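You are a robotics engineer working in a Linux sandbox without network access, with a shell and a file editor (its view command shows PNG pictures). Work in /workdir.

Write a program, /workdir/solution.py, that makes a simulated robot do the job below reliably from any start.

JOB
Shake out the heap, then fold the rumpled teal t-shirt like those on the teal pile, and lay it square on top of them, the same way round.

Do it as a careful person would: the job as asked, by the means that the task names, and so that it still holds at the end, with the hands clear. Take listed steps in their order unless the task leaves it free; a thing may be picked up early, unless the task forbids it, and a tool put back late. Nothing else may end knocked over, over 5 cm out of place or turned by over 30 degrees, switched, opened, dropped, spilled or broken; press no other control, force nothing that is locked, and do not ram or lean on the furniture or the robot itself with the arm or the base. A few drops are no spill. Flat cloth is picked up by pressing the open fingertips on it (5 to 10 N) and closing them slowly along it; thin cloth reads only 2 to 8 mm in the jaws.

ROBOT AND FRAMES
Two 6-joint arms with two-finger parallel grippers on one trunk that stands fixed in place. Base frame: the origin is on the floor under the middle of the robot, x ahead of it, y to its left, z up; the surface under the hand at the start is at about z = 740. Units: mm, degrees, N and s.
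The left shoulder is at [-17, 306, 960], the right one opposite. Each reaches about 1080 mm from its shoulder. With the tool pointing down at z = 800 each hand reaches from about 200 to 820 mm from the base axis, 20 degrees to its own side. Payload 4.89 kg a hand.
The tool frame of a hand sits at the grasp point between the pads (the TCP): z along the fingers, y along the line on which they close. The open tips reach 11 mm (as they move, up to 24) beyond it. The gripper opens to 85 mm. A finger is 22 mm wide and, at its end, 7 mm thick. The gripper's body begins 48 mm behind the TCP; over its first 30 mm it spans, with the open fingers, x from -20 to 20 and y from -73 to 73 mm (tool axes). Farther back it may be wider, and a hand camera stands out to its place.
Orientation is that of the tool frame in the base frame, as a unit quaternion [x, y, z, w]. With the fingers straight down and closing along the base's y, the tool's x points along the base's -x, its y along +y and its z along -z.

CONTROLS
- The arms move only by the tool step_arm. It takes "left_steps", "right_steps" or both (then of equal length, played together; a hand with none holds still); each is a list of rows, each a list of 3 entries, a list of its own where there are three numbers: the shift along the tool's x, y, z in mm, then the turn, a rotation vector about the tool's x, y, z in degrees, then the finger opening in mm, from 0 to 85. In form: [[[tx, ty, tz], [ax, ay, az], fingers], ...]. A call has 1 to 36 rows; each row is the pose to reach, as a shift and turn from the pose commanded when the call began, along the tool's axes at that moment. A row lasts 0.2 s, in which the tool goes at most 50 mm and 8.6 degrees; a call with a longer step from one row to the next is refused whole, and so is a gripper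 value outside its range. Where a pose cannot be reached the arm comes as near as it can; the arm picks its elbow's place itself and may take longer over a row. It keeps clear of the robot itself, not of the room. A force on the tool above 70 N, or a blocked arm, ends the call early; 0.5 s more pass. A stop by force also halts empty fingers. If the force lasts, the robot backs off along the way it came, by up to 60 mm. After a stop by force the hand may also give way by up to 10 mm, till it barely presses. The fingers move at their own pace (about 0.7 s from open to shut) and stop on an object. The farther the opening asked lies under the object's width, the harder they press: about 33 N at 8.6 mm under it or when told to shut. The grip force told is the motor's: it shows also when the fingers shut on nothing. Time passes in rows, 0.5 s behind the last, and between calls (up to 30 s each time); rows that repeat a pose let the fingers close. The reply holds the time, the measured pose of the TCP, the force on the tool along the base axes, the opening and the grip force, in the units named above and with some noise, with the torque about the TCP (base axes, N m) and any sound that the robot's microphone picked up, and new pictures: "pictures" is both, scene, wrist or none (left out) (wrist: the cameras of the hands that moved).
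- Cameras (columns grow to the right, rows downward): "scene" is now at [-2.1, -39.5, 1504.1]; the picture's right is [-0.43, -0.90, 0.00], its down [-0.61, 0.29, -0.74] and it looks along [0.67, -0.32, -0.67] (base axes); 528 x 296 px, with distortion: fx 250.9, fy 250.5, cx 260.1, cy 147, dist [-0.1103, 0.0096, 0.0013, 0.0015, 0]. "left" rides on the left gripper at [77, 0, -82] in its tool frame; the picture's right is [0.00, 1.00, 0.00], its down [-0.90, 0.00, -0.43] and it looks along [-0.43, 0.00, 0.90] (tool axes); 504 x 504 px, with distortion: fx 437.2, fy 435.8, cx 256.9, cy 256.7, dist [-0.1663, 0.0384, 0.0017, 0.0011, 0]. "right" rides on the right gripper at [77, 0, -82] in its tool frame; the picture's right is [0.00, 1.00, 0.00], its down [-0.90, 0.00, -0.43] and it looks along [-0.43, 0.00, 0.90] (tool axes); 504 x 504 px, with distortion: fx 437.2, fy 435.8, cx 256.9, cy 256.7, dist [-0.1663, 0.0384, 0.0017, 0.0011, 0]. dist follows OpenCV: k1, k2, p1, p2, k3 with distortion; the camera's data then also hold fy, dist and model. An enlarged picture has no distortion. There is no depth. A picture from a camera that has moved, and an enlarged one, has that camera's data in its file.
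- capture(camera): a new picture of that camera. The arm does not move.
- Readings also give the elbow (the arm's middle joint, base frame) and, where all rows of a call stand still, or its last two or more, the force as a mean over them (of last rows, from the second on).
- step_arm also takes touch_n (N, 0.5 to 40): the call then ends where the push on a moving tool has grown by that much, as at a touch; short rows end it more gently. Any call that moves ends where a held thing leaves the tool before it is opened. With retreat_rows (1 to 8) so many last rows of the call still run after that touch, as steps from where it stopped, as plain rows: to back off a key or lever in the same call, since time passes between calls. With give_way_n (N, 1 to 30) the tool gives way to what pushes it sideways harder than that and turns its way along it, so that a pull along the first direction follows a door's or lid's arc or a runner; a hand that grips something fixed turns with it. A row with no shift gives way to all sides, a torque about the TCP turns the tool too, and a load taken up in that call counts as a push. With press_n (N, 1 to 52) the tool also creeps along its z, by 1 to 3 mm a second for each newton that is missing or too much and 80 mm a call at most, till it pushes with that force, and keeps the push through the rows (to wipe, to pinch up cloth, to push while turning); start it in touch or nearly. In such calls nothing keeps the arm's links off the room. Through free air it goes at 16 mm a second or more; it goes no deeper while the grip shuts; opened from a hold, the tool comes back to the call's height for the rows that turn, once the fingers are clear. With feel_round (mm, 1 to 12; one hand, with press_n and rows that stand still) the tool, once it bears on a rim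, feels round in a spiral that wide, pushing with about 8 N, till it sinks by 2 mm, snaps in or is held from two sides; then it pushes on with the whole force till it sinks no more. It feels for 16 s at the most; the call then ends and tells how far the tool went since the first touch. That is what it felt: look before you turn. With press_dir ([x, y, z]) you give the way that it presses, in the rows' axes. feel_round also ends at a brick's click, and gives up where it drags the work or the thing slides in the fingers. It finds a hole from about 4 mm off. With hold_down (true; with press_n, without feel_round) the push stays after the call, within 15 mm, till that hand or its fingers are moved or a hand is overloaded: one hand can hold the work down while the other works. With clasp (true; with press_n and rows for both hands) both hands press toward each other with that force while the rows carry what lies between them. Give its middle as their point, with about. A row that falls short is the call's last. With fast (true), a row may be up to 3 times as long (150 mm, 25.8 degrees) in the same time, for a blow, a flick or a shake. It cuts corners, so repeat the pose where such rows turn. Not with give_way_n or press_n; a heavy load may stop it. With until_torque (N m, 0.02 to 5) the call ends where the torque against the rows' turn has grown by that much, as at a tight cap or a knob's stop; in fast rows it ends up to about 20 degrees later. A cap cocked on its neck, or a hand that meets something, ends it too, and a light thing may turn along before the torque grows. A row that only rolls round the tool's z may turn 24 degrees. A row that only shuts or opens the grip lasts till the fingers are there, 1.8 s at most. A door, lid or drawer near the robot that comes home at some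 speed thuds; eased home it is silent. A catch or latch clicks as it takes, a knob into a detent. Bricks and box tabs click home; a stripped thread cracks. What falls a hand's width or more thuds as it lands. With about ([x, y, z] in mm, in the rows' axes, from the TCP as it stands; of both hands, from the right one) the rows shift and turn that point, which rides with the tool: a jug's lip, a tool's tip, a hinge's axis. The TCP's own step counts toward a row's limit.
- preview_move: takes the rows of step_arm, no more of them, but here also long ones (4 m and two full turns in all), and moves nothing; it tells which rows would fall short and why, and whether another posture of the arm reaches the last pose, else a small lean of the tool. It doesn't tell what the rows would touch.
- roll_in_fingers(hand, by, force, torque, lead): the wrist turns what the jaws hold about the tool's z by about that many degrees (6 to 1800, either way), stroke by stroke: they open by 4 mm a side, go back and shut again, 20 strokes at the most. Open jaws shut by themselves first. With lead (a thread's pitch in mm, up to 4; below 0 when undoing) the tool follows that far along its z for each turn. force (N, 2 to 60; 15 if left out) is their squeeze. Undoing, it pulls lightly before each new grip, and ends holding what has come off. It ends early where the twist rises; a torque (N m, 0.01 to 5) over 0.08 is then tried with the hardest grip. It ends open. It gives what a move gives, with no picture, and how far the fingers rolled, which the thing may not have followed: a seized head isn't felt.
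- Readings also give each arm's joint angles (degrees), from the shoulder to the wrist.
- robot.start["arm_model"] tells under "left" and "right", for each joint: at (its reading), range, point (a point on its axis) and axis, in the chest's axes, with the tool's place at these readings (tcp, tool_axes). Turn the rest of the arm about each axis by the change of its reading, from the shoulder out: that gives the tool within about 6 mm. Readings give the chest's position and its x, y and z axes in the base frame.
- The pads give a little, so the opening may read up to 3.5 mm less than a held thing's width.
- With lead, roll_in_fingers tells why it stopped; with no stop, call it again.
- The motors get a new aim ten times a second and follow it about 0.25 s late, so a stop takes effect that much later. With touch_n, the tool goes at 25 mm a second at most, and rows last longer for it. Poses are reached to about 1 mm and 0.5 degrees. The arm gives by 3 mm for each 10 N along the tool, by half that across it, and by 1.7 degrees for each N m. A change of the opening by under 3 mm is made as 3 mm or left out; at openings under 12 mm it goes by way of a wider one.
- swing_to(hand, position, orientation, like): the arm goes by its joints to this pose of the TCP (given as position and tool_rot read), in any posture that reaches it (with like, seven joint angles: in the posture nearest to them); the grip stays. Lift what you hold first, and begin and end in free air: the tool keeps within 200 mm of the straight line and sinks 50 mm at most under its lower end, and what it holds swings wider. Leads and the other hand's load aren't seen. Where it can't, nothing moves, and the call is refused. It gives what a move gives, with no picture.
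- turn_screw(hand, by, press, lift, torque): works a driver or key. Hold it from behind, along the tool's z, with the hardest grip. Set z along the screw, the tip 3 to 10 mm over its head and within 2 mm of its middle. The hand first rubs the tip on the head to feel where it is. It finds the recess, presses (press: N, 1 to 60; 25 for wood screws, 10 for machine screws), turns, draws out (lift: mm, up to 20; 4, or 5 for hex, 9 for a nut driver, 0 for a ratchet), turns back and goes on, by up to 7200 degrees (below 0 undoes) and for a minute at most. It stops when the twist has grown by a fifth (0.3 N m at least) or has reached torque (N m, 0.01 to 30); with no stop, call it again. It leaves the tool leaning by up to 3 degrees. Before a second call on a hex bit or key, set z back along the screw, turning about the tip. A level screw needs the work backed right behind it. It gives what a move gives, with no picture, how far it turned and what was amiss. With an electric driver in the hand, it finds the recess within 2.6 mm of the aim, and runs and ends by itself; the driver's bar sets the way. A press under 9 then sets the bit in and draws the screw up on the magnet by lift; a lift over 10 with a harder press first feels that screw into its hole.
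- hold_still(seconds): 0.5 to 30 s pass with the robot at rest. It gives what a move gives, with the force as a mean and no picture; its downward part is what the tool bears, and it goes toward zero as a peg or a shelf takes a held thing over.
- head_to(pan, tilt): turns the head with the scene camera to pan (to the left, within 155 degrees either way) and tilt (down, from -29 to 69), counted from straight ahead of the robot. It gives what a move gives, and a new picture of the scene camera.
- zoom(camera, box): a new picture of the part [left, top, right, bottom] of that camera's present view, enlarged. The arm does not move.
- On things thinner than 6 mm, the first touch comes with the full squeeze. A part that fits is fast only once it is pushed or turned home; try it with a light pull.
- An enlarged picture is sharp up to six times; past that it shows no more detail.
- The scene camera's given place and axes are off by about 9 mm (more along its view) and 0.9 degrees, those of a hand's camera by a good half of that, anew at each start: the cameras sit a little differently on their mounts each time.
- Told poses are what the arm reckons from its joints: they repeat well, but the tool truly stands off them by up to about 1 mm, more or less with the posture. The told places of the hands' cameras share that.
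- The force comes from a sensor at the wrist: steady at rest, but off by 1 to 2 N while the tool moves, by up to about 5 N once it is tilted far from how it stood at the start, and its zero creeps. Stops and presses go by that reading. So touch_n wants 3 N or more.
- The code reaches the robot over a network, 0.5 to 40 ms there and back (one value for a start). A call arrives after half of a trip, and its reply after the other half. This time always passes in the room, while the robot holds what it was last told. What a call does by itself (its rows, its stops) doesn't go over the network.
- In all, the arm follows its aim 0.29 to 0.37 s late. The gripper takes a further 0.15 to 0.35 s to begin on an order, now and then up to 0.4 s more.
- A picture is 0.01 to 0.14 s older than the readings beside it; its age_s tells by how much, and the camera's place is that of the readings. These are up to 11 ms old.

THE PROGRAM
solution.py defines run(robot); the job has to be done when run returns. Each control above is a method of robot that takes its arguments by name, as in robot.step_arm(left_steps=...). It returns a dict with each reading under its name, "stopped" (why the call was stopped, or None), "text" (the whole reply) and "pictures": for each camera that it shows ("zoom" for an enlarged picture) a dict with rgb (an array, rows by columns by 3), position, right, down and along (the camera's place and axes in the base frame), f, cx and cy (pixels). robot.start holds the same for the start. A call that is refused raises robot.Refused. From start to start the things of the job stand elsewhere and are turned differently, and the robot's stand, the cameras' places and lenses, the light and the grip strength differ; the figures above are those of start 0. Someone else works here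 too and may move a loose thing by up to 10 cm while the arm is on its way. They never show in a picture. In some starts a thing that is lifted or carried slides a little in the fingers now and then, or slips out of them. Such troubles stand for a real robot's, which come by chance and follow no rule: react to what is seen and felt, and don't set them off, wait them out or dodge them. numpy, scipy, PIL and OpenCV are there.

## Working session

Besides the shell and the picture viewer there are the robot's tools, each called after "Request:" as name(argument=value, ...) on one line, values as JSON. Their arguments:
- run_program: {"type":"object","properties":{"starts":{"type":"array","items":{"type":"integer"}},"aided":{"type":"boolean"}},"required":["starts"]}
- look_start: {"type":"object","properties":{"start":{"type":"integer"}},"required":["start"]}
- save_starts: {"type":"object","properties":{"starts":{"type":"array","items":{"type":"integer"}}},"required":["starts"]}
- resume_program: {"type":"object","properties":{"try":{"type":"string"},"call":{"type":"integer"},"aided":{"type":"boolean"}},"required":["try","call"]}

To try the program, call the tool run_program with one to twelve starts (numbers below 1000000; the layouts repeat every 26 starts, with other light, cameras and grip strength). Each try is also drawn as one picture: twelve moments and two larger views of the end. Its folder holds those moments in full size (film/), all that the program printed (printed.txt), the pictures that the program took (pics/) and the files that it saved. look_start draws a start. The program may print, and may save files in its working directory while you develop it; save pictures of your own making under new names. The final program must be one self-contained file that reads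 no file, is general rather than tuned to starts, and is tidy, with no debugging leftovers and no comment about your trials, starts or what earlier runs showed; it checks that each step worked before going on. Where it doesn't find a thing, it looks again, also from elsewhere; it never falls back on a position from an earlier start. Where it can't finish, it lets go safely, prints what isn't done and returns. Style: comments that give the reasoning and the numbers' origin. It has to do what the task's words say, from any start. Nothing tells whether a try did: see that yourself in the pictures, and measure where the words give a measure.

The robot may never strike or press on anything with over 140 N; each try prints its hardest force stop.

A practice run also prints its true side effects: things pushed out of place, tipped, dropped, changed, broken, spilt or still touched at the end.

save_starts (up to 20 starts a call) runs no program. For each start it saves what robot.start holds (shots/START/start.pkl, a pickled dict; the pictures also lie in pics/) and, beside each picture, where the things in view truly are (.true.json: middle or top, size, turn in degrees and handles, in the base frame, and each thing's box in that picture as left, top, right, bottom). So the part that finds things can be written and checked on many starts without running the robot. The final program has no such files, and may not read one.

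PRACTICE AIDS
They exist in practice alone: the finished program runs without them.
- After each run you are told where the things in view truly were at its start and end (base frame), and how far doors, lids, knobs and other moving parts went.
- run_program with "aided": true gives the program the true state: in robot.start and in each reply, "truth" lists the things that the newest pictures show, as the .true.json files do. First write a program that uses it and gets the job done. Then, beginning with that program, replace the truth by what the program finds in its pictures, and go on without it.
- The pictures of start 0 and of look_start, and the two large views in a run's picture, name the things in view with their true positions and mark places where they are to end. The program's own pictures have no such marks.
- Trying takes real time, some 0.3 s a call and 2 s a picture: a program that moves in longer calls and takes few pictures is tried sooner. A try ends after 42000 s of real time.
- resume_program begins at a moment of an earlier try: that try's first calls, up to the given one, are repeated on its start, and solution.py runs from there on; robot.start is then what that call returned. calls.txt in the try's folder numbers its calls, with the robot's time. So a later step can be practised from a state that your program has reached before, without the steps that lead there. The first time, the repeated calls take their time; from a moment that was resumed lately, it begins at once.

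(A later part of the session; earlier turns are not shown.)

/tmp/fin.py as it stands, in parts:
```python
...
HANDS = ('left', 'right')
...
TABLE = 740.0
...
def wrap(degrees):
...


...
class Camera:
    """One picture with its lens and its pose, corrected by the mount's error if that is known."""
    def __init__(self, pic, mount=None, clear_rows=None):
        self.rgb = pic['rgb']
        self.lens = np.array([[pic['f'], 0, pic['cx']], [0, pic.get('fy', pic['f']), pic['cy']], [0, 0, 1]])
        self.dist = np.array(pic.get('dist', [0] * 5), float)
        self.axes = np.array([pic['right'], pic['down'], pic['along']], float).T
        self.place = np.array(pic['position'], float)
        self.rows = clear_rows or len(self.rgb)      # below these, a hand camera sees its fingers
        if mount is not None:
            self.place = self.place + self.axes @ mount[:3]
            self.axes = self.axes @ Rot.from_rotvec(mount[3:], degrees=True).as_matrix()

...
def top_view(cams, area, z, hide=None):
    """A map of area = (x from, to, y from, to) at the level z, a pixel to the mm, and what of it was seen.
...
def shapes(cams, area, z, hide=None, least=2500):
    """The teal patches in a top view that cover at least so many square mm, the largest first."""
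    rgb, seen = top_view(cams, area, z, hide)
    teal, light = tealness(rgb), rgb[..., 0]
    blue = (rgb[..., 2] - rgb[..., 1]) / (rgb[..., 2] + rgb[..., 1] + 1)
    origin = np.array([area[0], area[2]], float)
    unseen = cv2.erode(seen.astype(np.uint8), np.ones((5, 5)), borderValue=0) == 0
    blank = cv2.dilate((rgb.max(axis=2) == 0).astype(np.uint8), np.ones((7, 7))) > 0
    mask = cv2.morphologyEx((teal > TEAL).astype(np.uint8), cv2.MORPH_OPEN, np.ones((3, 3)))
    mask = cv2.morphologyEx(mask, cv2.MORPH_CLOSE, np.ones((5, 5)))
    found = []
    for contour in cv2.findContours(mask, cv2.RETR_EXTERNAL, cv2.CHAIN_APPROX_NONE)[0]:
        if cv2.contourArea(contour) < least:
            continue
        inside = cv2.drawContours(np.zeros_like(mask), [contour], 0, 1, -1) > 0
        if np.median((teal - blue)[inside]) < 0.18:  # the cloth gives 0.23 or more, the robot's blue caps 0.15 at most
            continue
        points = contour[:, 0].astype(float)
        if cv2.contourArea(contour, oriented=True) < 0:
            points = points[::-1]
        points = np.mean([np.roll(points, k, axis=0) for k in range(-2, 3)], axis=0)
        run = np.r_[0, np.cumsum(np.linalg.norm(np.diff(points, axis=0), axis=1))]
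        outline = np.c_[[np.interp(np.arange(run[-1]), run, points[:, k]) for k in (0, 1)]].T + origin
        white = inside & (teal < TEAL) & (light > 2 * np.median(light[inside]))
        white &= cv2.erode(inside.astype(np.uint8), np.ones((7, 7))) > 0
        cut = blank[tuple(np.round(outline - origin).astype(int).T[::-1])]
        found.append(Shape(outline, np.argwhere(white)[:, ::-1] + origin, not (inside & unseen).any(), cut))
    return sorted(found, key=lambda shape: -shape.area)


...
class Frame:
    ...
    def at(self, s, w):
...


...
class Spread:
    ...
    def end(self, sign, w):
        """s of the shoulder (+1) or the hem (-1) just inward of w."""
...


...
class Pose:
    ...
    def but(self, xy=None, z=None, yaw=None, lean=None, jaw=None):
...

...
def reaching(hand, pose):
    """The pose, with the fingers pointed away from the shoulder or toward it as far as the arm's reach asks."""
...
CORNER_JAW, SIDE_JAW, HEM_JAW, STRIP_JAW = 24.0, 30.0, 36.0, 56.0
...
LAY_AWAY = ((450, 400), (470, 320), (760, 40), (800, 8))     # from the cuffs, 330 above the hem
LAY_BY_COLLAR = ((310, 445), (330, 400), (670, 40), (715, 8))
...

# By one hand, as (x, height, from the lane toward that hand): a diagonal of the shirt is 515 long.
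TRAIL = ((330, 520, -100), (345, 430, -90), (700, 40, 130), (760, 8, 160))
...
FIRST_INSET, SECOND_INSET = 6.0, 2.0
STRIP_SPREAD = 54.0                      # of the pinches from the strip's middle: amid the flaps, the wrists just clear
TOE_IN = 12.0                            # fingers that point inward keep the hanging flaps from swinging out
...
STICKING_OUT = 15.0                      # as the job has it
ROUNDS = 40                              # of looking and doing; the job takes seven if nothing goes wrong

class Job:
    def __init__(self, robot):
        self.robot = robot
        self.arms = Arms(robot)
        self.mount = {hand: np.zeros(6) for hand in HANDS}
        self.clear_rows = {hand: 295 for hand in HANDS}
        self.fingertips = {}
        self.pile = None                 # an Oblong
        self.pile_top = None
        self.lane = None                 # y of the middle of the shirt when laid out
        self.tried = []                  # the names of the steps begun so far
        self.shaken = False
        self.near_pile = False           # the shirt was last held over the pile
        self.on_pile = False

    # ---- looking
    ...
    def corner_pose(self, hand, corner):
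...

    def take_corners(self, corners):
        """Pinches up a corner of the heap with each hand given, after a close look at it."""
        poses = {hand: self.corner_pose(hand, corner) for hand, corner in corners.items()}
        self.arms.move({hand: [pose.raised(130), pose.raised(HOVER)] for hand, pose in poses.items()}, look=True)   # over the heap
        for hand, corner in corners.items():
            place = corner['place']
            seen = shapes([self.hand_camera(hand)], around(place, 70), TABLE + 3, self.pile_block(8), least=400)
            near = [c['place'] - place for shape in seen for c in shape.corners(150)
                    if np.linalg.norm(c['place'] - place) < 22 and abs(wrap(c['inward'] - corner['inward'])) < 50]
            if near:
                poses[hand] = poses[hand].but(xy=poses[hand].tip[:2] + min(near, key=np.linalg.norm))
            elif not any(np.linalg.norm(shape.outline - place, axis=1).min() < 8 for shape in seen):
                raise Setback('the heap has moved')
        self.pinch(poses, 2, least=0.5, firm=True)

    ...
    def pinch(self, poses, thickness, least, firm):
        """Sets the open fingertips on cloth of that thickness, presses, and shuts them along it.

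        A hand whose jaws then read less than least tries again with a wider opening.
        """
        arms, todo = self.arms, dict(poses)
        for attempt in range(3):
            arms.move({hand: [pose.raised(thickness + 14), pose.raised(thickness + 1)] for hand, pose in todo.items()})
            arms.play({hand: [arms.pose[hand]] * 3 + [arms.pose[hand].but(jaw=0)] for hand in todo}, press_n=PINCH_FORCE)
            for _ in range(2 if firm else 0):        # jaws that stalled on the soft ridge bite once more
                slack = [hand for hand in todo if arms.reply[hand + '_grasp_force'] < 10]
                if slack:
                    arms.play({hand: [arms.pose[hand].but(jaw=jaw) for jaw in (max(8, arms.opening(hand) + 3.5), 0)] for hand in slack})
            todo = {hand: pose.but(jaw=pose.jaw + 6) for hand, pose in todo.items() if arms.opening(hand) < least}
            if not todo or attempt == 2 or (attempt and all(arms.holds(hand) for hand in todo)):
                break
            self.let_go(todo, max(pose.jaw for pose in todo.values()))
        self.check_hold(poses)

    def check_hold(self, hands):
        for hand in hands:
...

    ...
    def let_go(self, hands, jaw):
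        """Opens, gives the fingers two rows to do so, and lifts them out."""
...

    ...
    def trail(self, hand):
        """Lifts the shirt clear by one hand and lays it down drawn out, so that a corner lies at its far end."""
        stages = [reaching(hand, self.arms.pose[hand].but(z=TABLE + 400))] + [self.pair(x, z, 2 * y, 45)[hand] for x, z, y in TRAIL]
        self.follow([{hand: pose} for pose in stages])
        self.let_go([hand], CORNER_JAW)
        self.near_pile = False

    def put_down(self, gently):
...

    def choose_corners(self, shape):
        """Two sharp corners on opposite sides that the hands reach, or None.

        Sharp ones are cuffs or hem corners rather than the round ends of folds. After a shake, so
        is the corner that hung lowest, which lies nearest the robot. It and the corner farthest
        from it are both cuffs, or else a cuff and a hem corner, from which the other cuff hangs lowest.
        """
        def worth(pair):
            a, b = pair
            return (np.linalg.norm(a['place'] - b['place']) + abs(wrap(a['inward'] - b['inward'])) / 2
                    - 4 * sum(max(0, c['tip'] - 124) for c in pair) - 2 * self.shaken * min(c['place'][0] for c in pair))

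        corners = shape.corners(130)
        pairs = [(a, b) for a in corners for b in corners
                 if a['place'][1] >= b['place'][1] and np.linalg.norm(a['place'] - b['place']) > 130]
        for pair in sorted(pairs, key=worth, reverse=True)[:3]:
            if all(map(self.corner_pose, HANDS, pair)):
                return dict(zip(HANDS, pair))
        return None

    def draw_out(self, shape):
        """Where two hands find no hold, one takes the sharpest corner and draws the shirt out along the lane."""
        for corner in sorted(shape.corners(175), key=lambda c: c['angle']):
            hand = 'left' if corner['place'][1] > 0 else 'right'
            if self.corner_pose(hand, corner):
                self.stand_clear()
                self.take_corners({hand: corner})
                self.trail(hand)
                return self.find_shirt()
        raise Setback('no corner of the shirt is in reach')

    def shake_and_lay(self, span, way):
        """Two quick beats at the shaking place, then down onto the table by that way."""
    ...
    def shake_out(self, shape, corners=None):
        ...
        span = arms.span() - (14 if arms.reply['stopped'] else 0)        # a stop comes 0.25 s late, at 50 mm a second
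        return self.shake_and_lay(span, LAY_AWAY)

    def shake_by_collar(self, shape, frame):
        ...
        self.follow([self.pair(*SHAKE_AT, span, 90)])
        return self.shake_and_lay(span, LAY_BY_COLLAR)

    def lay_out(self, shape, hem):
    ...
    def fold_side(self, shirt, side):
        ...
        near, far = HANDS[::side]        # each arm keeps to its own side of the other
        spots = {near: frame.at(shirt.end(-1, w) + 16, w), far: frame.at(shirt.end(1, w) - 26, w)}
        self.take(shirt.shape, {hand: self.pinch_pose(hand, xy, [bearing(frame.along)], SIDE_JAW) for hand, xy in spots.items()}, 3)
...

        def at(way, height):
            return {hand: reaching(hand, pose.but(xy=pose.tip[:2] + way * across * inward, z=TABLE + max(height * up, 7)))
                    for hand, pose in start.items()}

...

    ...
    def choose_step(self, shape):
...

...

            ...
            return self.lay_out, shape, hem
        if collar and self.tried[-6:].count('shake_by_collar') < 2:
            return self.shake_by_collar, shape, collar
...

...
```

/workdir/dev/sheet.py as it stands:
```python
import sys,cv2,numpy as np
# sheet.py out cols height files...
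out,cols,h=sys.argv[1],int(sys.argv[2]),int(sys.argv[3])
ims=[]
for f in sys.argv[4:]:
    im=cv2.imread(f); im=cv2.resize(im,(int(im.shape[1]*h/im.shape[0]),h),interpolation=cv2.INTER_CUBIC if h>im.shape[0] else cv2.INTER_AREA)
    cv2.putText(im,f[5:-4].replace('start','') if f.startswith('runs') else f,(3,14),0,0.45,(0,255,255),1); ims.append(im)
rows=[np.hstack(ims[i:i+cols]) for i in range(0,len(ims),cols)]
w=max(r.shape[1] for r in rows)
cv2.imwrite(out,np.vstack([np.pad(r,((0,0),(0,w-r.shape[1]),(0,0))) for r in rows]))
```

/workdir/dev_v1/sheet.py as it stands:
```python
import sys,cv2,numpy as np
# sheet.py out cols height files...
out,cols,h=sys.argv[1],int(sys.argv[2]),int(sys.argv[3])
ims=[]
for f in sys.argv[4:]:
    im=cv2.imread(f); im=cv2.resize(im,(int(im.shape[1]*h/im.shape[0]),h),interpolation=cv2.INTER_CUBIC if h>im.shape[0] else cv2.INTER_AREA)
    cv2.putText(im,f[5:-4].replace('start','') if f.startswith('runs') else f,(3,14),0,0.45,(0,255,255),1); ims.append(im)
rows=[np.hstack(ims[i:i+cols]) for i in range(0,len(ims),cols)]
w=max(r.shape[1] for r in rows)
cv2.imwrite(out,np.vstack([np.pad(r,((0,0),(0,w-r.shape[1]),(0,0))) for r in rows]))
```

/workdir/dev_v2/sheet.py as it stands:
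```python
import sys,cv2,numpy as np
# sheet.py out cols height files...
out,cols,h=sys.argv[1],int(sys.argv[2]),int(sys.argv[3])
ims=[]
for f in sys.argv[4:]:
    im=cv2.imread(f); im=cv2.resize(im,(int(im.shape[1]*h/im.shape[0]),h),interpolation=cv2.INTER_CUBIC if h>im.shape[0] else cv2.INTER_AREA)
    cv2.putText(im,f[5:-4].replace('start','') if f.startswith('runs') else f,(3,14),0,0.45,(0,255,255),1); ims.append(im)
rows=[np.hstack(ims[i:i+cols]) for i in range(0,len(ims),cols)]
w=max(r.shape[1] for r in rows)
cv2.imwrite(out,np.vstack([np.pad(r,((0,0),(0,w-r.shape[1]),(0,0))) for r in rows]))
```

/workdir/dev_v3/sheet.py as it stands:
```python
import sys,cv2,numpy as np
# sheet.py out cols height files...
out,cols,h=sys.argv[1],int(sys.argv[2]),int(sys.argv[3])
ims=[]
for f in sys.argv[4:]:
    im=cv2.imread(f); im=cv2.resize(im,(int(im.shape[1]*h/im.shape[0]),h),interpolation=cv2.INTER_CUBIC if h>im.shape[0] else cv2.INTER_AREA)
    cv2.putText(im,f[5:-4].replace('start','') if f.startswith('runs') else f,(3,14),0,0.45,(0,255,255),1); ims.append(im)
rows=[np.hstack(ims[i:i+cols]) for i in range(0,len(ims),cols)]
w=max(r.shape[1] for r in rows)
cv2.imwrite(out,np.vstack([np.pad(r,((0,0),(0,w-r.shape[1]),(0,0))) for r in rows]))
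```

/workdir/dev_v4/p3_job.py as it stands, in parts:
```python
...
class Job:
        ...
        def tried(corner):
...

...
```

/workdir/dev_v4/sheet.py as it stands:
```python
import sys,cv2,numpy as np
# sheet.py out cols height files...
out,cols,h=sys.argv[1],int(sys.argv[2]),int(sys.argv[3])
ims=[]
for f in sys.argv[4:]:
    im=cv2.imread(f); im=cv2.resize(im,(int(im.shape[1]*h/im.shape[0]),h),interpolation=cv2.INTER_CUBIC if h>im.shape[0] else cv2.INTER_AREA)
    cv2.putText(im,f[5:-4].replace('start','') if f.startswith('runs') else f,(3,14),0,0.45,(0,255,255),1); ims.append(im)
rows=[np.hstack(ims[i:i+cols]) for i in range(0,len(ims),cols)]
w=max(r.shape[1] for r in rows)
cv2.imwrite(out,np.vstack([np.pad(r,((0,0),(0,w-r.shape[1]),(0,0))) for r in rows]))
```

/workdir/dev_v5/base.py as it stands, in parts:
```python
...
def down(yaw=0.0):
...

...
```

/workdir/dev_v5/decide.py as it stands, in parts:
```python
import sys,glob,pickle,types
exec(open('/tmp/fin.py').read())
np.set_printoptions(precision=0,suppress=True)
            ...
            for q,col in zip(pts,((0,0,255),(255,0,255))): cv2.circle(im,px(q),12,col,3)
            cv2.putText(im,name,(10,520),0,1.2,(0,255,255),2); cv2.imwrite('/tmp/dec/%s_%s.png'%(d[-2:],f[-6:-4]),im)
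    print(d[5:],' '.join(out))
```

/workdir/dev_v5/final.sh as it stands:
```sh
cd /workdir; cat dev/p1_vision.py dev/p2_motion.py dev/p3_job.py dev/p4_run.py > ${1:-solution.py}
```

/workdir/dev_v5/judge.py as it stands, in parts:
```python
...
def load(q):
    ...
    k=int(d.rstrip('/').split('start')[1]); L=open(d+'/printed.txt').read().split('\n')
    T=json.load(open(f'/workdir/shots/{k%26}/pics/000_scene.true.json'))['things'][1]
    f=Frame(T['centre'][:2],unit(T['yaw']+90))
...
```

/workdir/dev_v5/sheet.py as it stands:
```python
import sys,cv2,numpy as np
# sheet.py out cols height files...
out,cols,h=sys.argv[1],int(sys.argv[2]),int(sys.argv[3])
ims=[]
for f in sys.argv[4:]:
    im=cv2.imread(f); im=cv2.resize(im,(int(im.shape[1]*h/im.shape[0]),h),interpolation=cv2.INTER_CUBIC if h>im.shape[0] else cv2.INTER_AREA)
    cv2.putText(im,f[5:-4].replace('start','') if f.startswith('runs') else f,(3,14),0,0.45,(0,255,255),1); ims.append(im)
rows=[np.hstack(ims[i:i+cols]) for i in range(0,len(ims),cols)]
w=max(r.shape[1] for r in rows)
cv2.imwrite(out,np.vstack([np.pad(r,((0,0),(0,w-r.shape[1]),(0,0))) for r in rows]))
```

View /workdir/view/a.png

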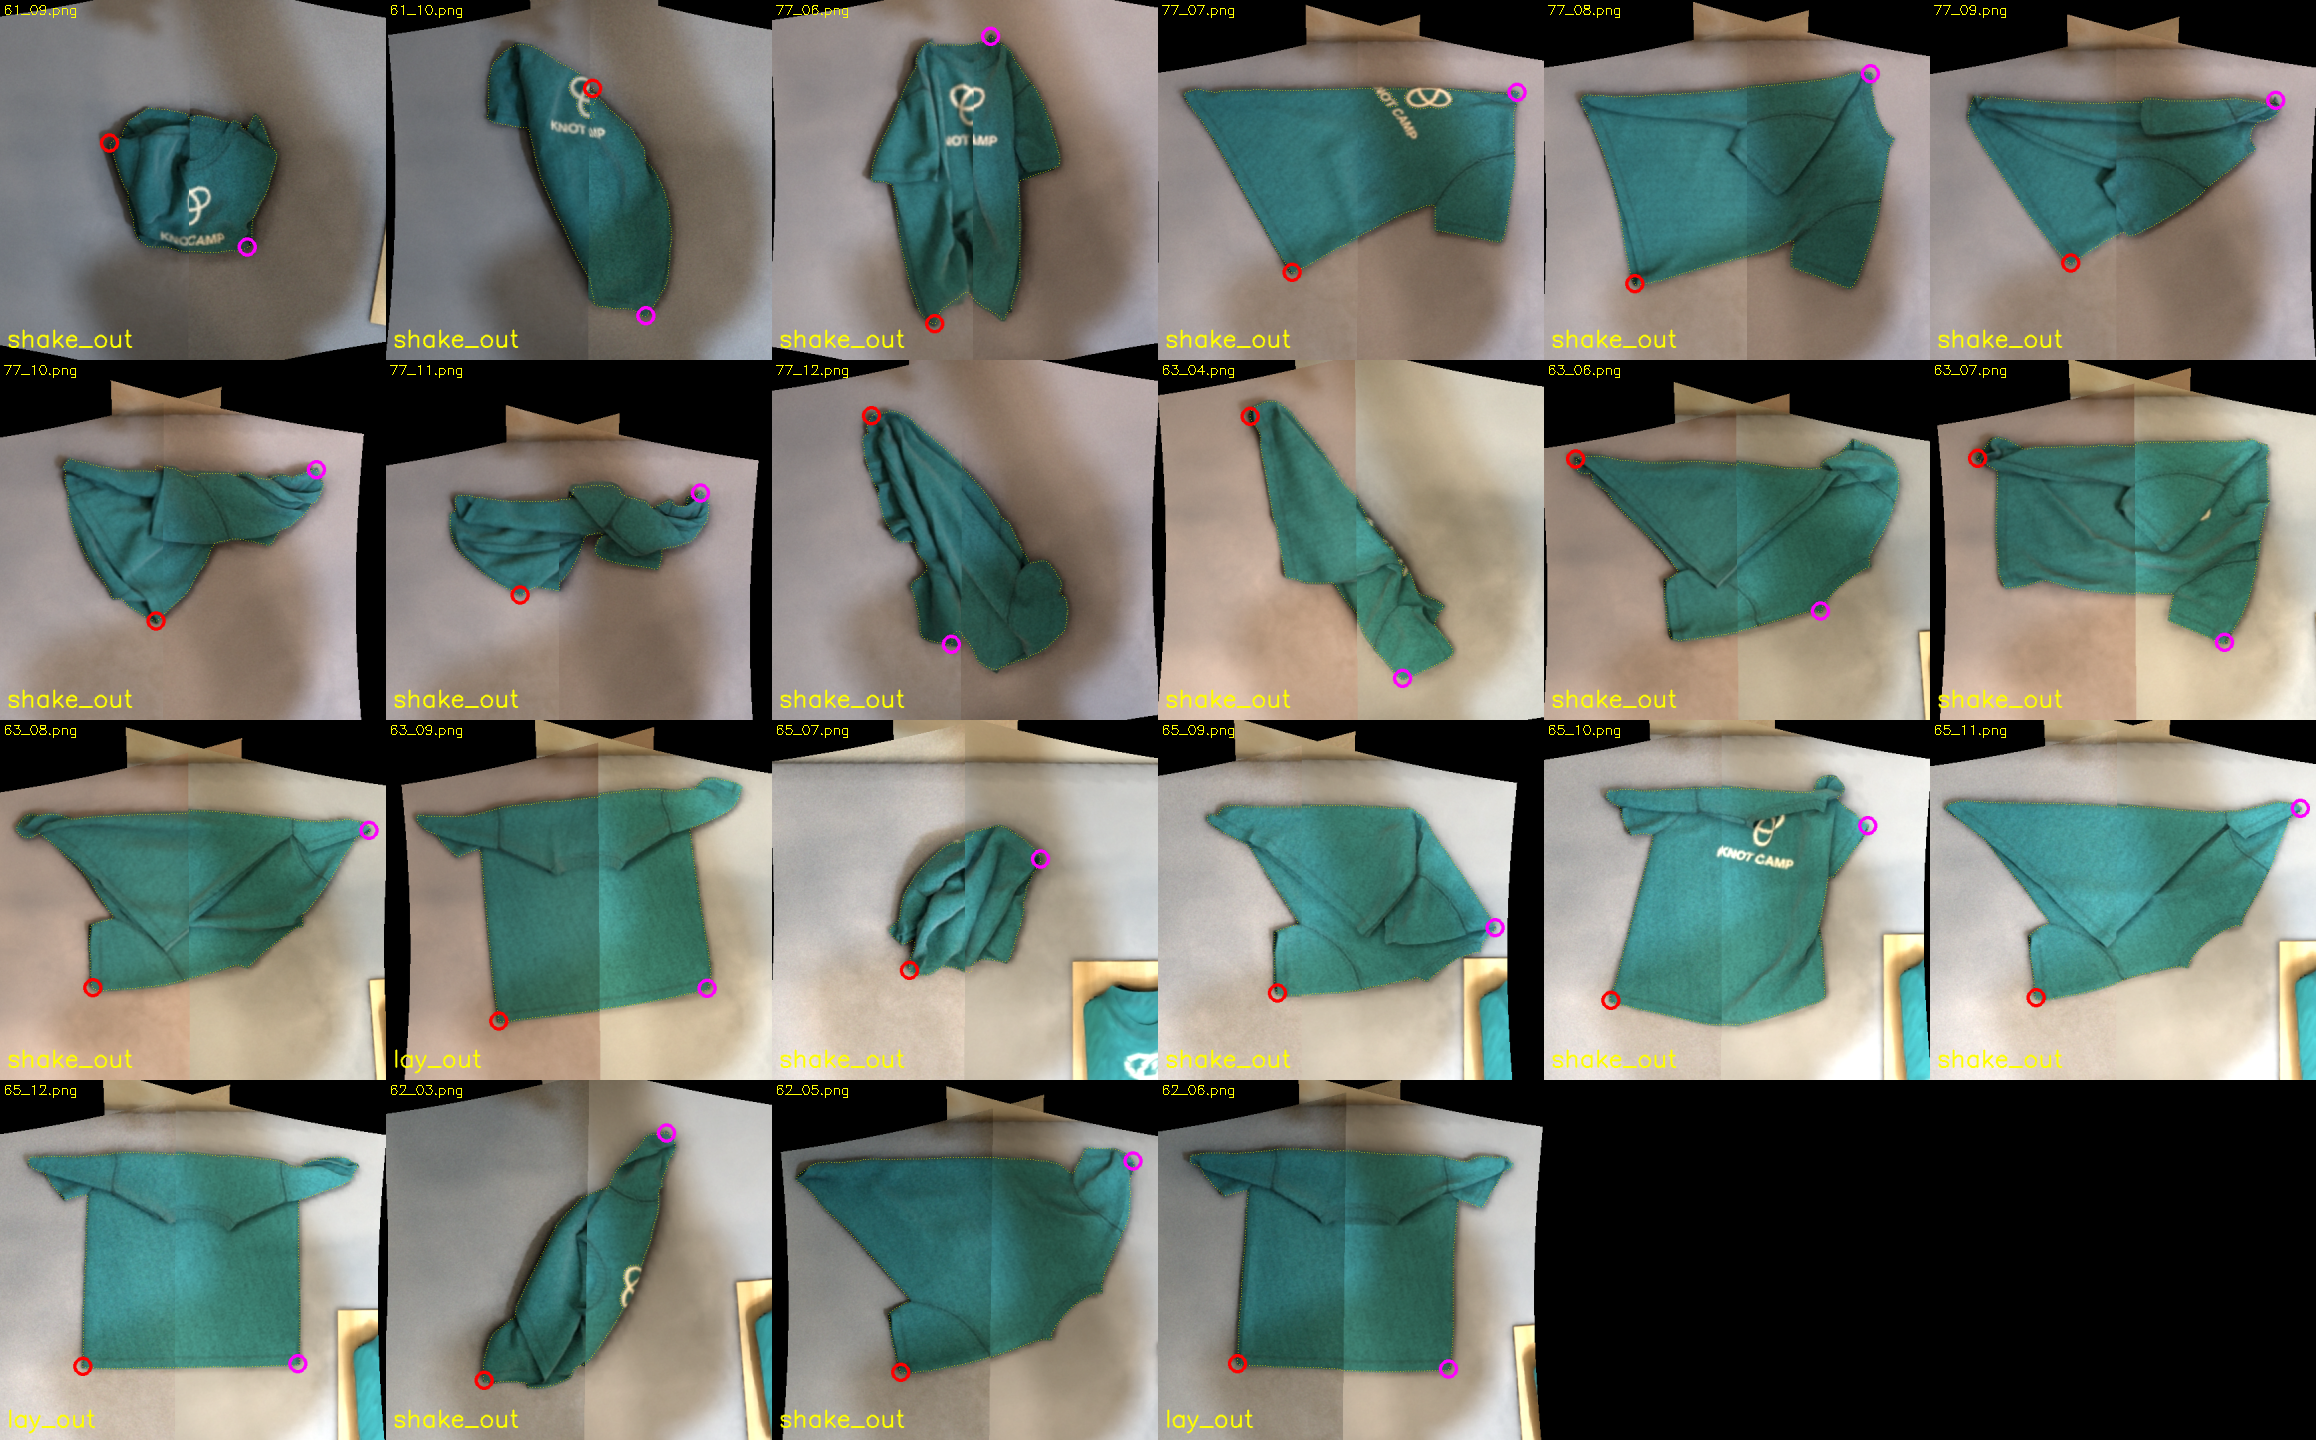

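```bash
cd /workdir; python3 dev/sheet.py view/a.png 4 504 runs/015_start77/pics/0{32,42,43,52}_left.png runs/015_start77/pics/0{32,42,43,52}_right.png; python3 dev/sheet.py view/b.png 2 560 runs/015_start77/film/0{4,5}_*.png; grep -E 'truth' runs/015_start77/printed.txt | head -4 | cut -c1-420;  grep -E '^    truth' runs/015_start73/printed.txt | head -4 | cut -c1-420
```

```text
    truth {'centre': [726, 127, 746], 'corners': [[856, -79, 742], [800, 376, 744], [513, 254, 742], [560, -59, 751]], 'top_z': 771.0, 'own_corners': [[513, 254, 742], [560, -59, 751], [834, -89, 741], [781, 354, 746]], 'lies_open': 0.71, 'neck': [725, 129, 742]}
    truth {'centre': [510, 97, 745], 'corners': [[648, -73, 748], [626, 293, 757], [285, 220, 742], [291, -50, 746]], 'top_z': 766.0, 'own_corners': [[291, 211, 742], [297, -43, 741], [590, -110, 741], [585, 290, 748]], 'lies_open': 0.9, 'neck': [708, 95, 742]}
    truth {'centre': [519, 69, 748], 'corners': [[627, -94, 750], [691, 200, 741], [287, 189, 743], [302, -36, 753]], 'top_z': 770.0, 'own_corners': [[294, 130, 742], [302, -36, 753], [605, -105, 742], [604, 74, 749]], 'lies_open': 0.7, 'neck': [713, 117, 742]}
    truth {'centre': [526, 98, 752], 'corners': [[704, 18, 748], [709, 178, 749], [293, 181, 742], [299, 14, 745]], 'top_z': 778.0, 'own_corners': [[300, 112, 742], [308, 79, 745], [643, 109, 745], [605, 51, 748]], 'lies_open': 0.45, 'neck': [714, 107, 742]}
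    truth {'centre': [723, 138, 747], 'corners': [[832, -81, 742], [795, 392, 749], [520, 278, 742], [548, -37, 752]], 'top_z': 775.0, 'own_corners': [[520, 278, 742], [548, -37, 752], [811, -88, 741], [781, 374, 747]], 'lies_open': 0.71, 'neck': [730, 139, 742]}
    truth {'centre': [510, 119, 746], 'corners': [[615, -104, 748], [642, 291, 746], [288, 281, 743], [290, -9, 750]], 'top_z': 773.0, 'own_corners': [[288, 281, 743], [303, -9, 741], [612, -102, 741], [591, 267, 745]], 'lies_open': 0.87, 'neck': [699, 101, 750]}
    truth {'centre': [507, 97, 747], 'corners': [[695, 201, 749], [292, 230, 753], [283, -4, 749], [602, -104, 752]], 'top_z': 762.0, 'own_corners': [[282, 170, 742], [288, -1, 742], [602, -103, 744], [598, 80, 745]], 'lies_open': 0.71, 'neck': [703, 113, 742]}
    truth {'centre': [509, 124, 748], 'corners': [[699, 197, 742], [286, 223, 742], [281, 40, 753], [689, 25, 751]], 'top_z': 772.0, 'own_corners': [[283, 169, 742], [286, 95, 741], [627, 136, 753], [601, 170, 747]], 'lies_open': 0.52, 'neck': [701, 113, 742]}
```

View /workdir/view/a.png

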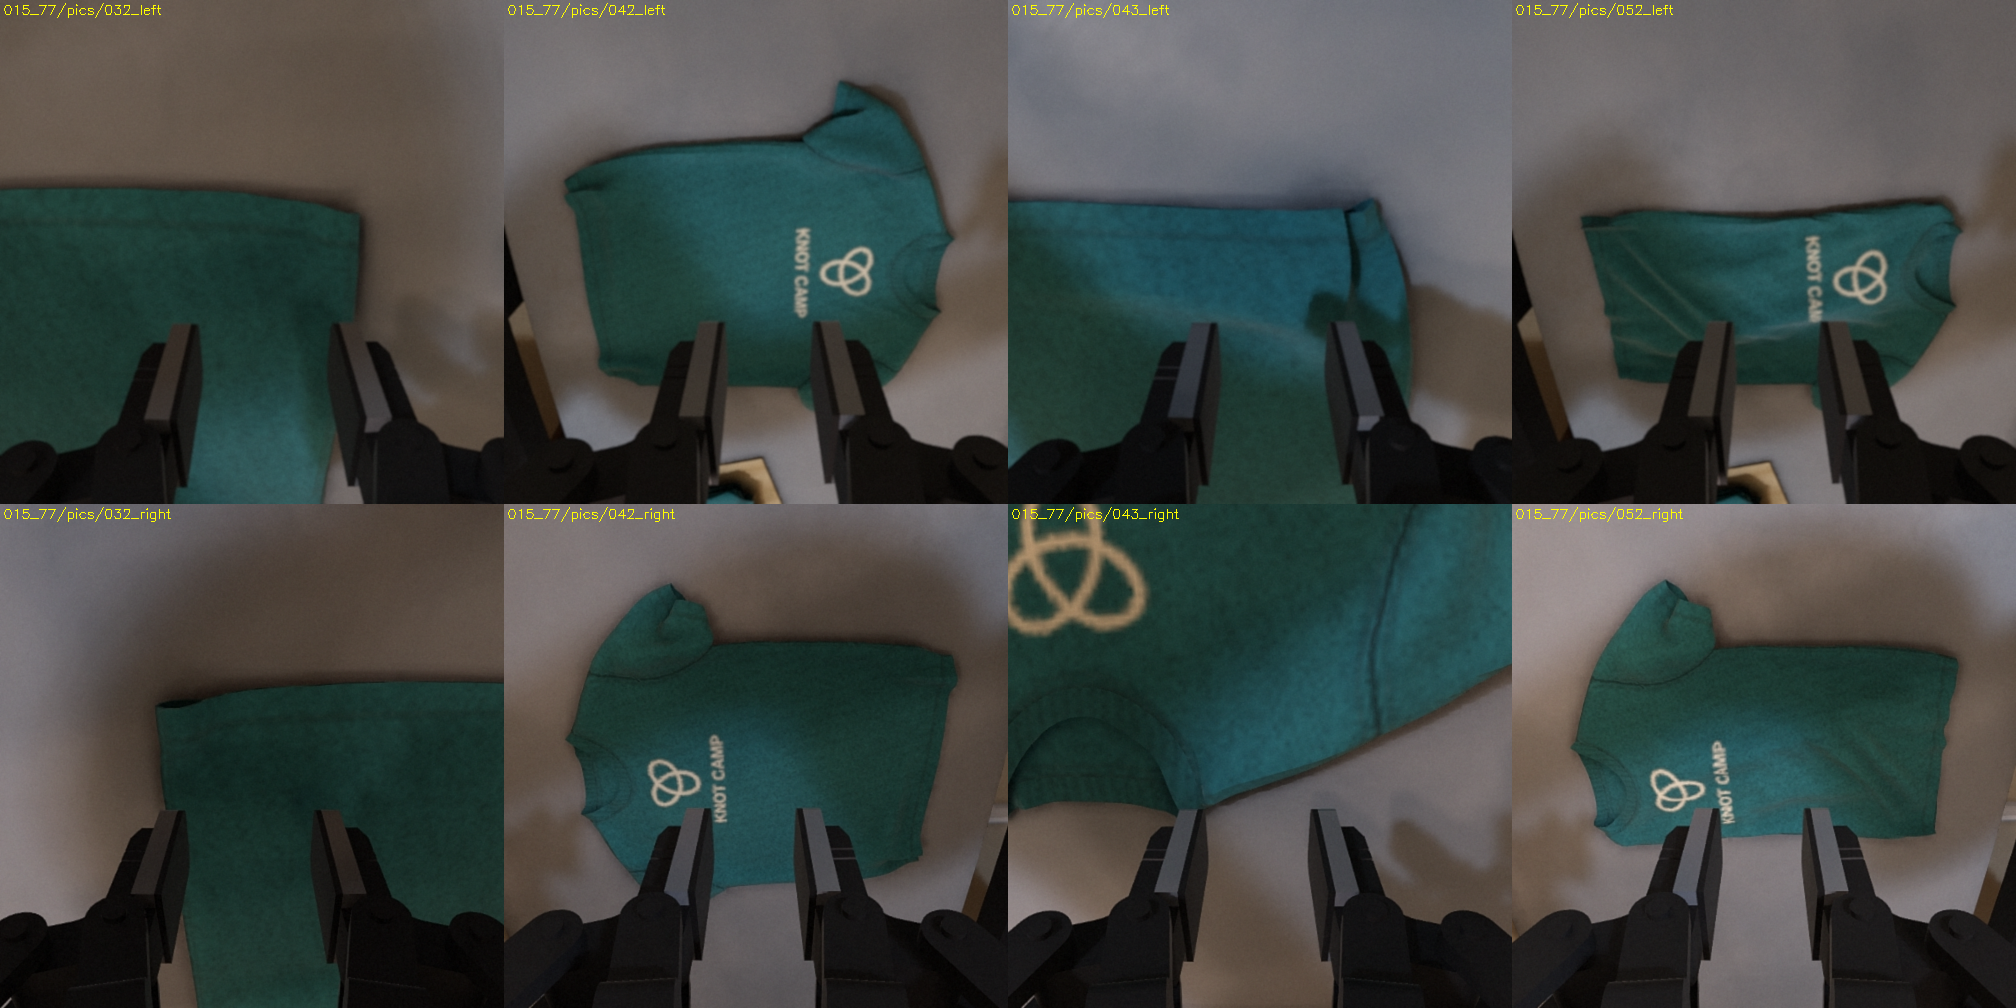

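```bash
cd /workdir; python3 - <<'E'
p='dev/p3_job.py'; s=open(p).read()
def rep(a,b):
    global s
    assert s.count(a)==1,(s.count(a),a)
    s=s.replace(a,b)
rep("""        self.shaken = False
        self.near_pile""","""        self.shaken = False
        self.aims = None                 # two points toward which the best corners to take next lie
        self.missed = []                 # the places of corners that were tried since the shirt was last lifted
        self.near_pile""")
rep("""        poses = {hand: self.corner_pose(hand, corner) for hand, corner in corners.items()}
""","""        poses = {hand: self.corner_pose(hand, corner) for hand, corner in corners.items()}
        self.missed += [corner['place'] for corner in corners.values()]
""")
rep("""            self.let_go(todo, max(pose.jaw for pose in todo.values()))
        self.check_hold(poses)
""","""            self.let_go(todo, max(pose.jaw for pose in todo.values()))
        self.check_hold(poses)
        self.aims, self.missed = None, []
""")
rep("""        self.let_go([hand], CORNER_JAW)
        self.near_pile = False
""","""        self.let_go([hand], CORNER_JAW)
        self.aims, self.near_pile = (stages[-1].tip[:2], HUNG_LOWEST), False
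""")
a=s.index("    def choose_corners"); b=s.index("    def draw_out")
s=s[:a]+'''    def misses(self, corner):
        return sum(np.linalg.norm(corner['place'] - place) < 25 for place in self.missed)

    def choose_corners(self, shape):
        """Two sharp corners that the hands reach, or None: toward the aims, else on opposite sides.

        Sharp ones are cuffs or hem corners rather than the round ends of folds.
        """
        def worth(pair):                 # in mm
            a, b = (corner['place'] for corner in pair)
            flaws = sum(4 * max(0, corner['tip'] - 124) + 60 * self.misses(corner) for corner in pair)
            if self.aims is None:
                return np.linalg.norm(a - b) + abs(wrap(pair[0]['inward'] - pair[1]['inward'])) / 2 - flaws
            return -2 * min(np.linalg.norm(np.subtract(way, self.aims), axis=1).sum() for way in ((a, b), (b, a))) - flaws

        corners = shape.corners(130 if self.aims is None else 150)       # a corner that was let go may have curled
        pairs = [(a, b) for a in corners for b in corners
                 if a['place'][1] >= b['place'][1] and np.linalg.norm(a['place'] - b['place']) > 130]
        for pair in sorted(pairs, key=worth, reverse=True)[:3]:
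            if all(map(self.corner_pose, HANDS, pair)):
                return dict(zip(HANDS, pair))
        return None

'''+s[b:]
rep("key=lambda c: c['angle']):","key=lambda corner: corner['angle'] + 30 * self.misses(corner)):")
rep("""        return self.shake_and_lay(span, LAY_AWAY)
""","""        shape = self.shake_and_lay(span, LAY_AWAY)
        # What hangs lowest is always a cuff or a hem corner. Should another shake be needed, it takes
        # that and the corner that hung lowest before; so the corners change, and no twist builds up.
        keep = min(HANDS, key=lambda hand: corners[hand]['place'][0])
        self.aims = self.pair(*LAY_AWAY[-1], span)[keep].tip[:2], HUNG_LOWEST
        return shape
""")
rep("""        return self.shake_and_lay(span, LAY_BY_COLLAR)
""","""        shape = self.shake_and_lay(span, LAY_BY_COLLAR)
        self.aims = CUFFS_ASIDE
        return shape
""")
rep("""# By one hand, as""","""# Far off points that tell the way to a corner of the shirt once it is laid down.
HUNG_LOWEST = (-3000, 0)                 # toward the robot
CUFFS_ASIDE = ((550, 3000), (550, -3000))                    # after hanging from the collar

# By one hand, as""")
rep("""        if collar and self.tried[-6:].count('shake_by_collar') < 2:""","""        if collar and 'shake_by_collar' not in self.tried[-3:]:""")
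rep("ROUNDS = 40 ","ROUNDS = 32 ")
# fold experiments
rep("""        spots = {near: frame.at(shirt.end(-1, w) + 16, w), far: frame.at(shirt.end(1, w) - 26, w)}""",
"""        spots = {near: frame.at(shirt.end(-1, w) + FROM_HEM, w + side * FLARE), far: frame.at(shirt.end(1, w) - FROM_SHOULDER, w)}""")
rep("""            return {hand: reaching(hand, pose.but(xy=pose.tip[:2] + way * across * inward, z=TABLE + max(height * up, 7)))
""","""            return {hand: reaching(hand, pose.but(xy=pose.tip[:2] + way * across * inward + (1 if hand == far else -1) * STRETCH / 2 * frame.along, z=TABLE + max(height * up, 7)))
""")
rep("STRIP_SPREAD = 54.0","FROM_HEM, FROM_SHOULDER, FLARE, STRETCH = 16.0, 26.0, 0.0, 0.0\nSTRIP_SPREAD = 54.0")
open(p,'w').write(s)
E
grep -n "MORPH_CLOSE" dev/p1_vision.py
cat > dev/closing.py <<'E'
"""Does a wider closing change the corners chosen on the heap?"""
import glob,json,sys,types,os
src=open('/tmp/fin.py').read()
def mod(k):
    g={}; exec(src.replace("cv2.MORPH_CLOSE, np.ones((5, 5))","cv2.MORPH_CLOSE, cv2.getStructuringElement(cv2.MORPH_ELLIPSE,(%d,%d))"%(k,k)) if k else src,g); return g
M={k:mod(k) for k in (0,11,15)}
import cv2,numpy as np
np.set_printoptions(precision=0,suppress=True,linewidth=200)
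for d in sorted(glob.glob('/workdir/runs/01[2345]_*')):
    k=int(d.split('start')[1]); T=json.load(open(f'/workdir/shots/{k%26}/pics/000_scene.true.json'))['things'][0]
    zs=sorted(glob.glob(d+'/pics/*_zoom.json'))
    if len(zs)<2: continue
    n=int(os.path.basename(zs[1])[:3])+1; f=d+'/pics/%03d_right'%n
    if not os.path.exists(f+'.json'): continue
    pic=json.load(open(f+'.json')); pic['rgb']=cv2.imread(f+'.png')[:,:,::-1].copy(); out=[]
    own=np.array(T['own_corners'])[2:,:2]
    for kk,g in M.items():
        job=g['Job'].__new__(g['Job']); job.aims=None; job.missed=[]
        sh=g['shapes']([g['Camera'](pic,None,320)],g['around'](np.array(T['centre'][:2]),200),743)
        sh=min(sh,key=lambda s:np.linalg.norm(s.middle-T['centre'][:2])); c=job.choose_corners(sh)
        out.append([int(np.linalg.norm(own-q['place'],axis=1).min()) for q in c.values()]+[int(q['inward']) for q in c.values()] if c else None)
    print(d[-12:],out)
E
sh dev/final.sh /tmp/fin.py; python3 dev/closing.py
```

```text
194:    mask = cv2.morphologyEx(mask, cv2.MORPH_CLOSE, np.ones((5, 5)))
s/013_start0 [[35, 10, -66, 81], [35, 10, -66, 81], [35, 10, -66, 81]]
s/013_start1 [[22, 30, -57, 91], [22, 30, -58, 91], [22, 30, -58, 91]]
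/013_start10 [[21, 22, -59, 89], [21, 22, -58, 89], [21, 22, -57, 89]]
/013_start11 [[27, 16, -67, 78], [27, 16, -67, 79], [27, 16, -66, 78]]
/013_start13 [[14, 31, -75, 73], [14, 31, -74, 73], [14, 31, -74, 73]]
/013_start14 [[16, 26, -64, 84], [16, 26, -63, 84], [16, 26, -62, 84]]
/013_start15 [[28, 27, -66, 78], [28, 27, -68, 78], [28, 27, -67, 77]]
s/013_start2 [[23, 21, -69, 79], [23, 21, -69, 79], [23, 21, -68, 79]]
s/013_start3 [[26, 20, -80, 64], [26, 20, -80, 65], [26, 20, -80, 66]]
s/013_start6 [[22, 19, -69, 77], [22, 19, -70, 77], [22, 19, -69, 77]]
s/013_start8 [[31, 15, -69, 76], [31, 15, -68, 76], [31, 15, -68, 77]]
s/013_start9 [[22, 16, -74, 73], [22, 16, -73, 73], [22, 16, -73, 72]]
/014_start30 [[23, 18, -81, 66], [23, 18, -81, 64], [23, 18, -81, 66]]
/014_start31 [[25, 22, -41, 107], [25, 22, -42, 108], [25, 22, -43, 106]]
/014_start33 [[24, 19, -54, 91], [24, 19, -55, 91], [24, 19, -56, 91]]
/014_start38 [[42, 6, -45, 103], [42, 6, -46, 103], [42, 6, -45, 103]]
/014_start42 [[22, 19, -51, 96], [22, 19, -50, 96], [23, 19, -50, 96]]
/014_start43 [[35, 17, -66, 80], [35, 17, -66, 79], [35, 17, -65, 80]]
/014_start44 [[27, 16, -83, 65], [27, 16, -83, 65], [27, 16, -83, 65]]
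/014_start45 [[34, 25, -43, 103], [33, 25, -44, 103], [34, 25, -42, 103]]
/014_start46 [[20, 27, -75, 70], [20, 27, -74, 71], [20, 27, -74, 70]]
/014_start48 [[29, 18, -78, 69], [29, 18, -78, 68], [29, 18, -78, 69]]
/014_start49 [[32, 16, -44, 102], [32, 16, -45, 101], [32, 16, -44, 101]]
/014_start50 [[25, 17, -50, 94], [25, 17, -51, 94], [25, 17, -51, 94]]
/015_start53 [[14, 28, -56, 88], [14, 28, -57, 88], [14, 28, -57, 88]]
/015_start54 [[26, 19, -69, 79], [26, 19, -68, 79], [26, 19, -68, 79]]
/015_start55 [[12, 22, -79, 66], [12, 22, -79, 66], [13, 22, -80, 65]]
/015_start58 [[23, 18, -69, 75], [23, 18, -68, 75], [23, 18, -69, 75]]
/015_start60 [[31, 17, -68, 78], [31, 17, -68, 78], [31, 17, -68, 77]]
/015_start61 [[18, 28, -73, 73], [18, 28, -72, 73], [18, 28, -72, 73]]
/015_start62 [[20, 27, -57, 91], [20, 27, -57, 91], [20, 27, -57, 91]]
/015_start63 [[21, 29, -66, 80], [20, 29, -67, 80], [20, 29, -67, 80]]
/015_start65 [[21, 24, -75, 70], [21, 24, -75, 70], [21, 24, -74, 70]]
/015_start66 [[17, 21, -62, 84], [17, 21, -63, 84], [17, 21, -62, 84]]
/015_start73 [[28, 18, -77, 70], [28, 18, -77, 72], [28, 18, -76, 71]]
/015_start77 [[22, 23, -68, 79], [21, 23, -69, 77], [22, 23, -68, 79]]
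```

```bash
cd /workdir; python3 - <<'E'
p='dev/p1_vision.py'; s=open(p).read()
a="    mask = cv2.morphologyEx(mask, cv2.MORPH_CLOSE, np.ones((5, 5)))\n"
assert a in s
s=s.replace(a,"    # Where the print runs over an edge, its lines (up to 10 mm wide) must not notch the outline.\n    mask = cv2.morphologyEx(mask, cv2.MORPH_CLOSE, cv2.getStructuringElement(cv2.MORPH_ELLIPSE, (15, 15)))\n")
open(p,'w').write(s)
E
sh dev/final.sh /tmp/fin.py
cat > dev/again.py <<'E'
"""Re-reads the surveys of runs from their pictures and draws the corners that would be chosen next."""
import glob,json,sys,types,os
exec(open('/tmp/fin.py').read())
os.makedirs('/tmp/dec',exist_ok=True)
def load(f):
    p=json.load(open(f+'.json')); p['rgb']=cv2.imread(f+'.png')[:,:,::-1].copy(); return p
for arg in sys.argv[1:]:
    d,*specs=arg.split(',')
    P=[]
    for f in sorted(glob.glob(d+'/pics/*_left.json')):
        l=f[:-5]; r=l.replace('left','right')
        if os.path.exists(r+'.json'):
            a,b=load(l),load(r)
            if a['position'][2]>1150 and a['along'][1]<-0.1 and b['along'][1]>0.1: P.append((a,b))
    for spec in specs:
        n,aim=spec.split(':'); cams=[Camera(p,None,320) for p in P[int(n)]]
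        area=(250,900,-180,460); sh=shapes(cams,area,743)[0]
        job=Job.__new__(Job); job.missed=[]; o=sh.outline; top=o[o[:,0]>o[:,0].max()-60]
        job.aims={'L':(top[np.argmax(top[:,1])],HUNG_LOWEST),'R':(top[np.argmin(top[:,1])],HUNG_LOWEST),'C':CUFFS_ASIDE,'N':None}[aim]
        c=job.choose_corners(sh); im=top_view(cams,area,743)[0].astype(np.uint8)[:,:,::-1].copy()
        for q in o[::4]: cv2.circle(im,tuple((q-[250,-180]).astype(int).tolist()),0,(0,255,255))
        for q,col in zip((c or {}).values(),((0,0,255),(255,0,255))): cv2.circle(im,tuple((q['place']-[250,-180]).astype(int).tolist()),14,col,3)
        cv2.imwrite('/tmp/dec/%s_%s%s.png'%(d[-2:],n,aim),cv2.convertScaleAbs(im.transpose(1,0,2)[::-1,::-1],alpha=1.4))
E
rm /tmp/dec/*; python3 dev/again.py runs/015_start61,4:N,5:L runs/015_start77,4:C,5:L,6:L,7:L,10:L runs/015_start63,1:L,2:R,3:R,4:R runs/015_start65,4:L,5:L,6:L,7:L runs/015_start62,0:R,1:L; cd /tmp/dec; python3 /workdir/dev/sheet.py /workdir/view/a.png 6 340 *.png
```

```text
(no output)
```

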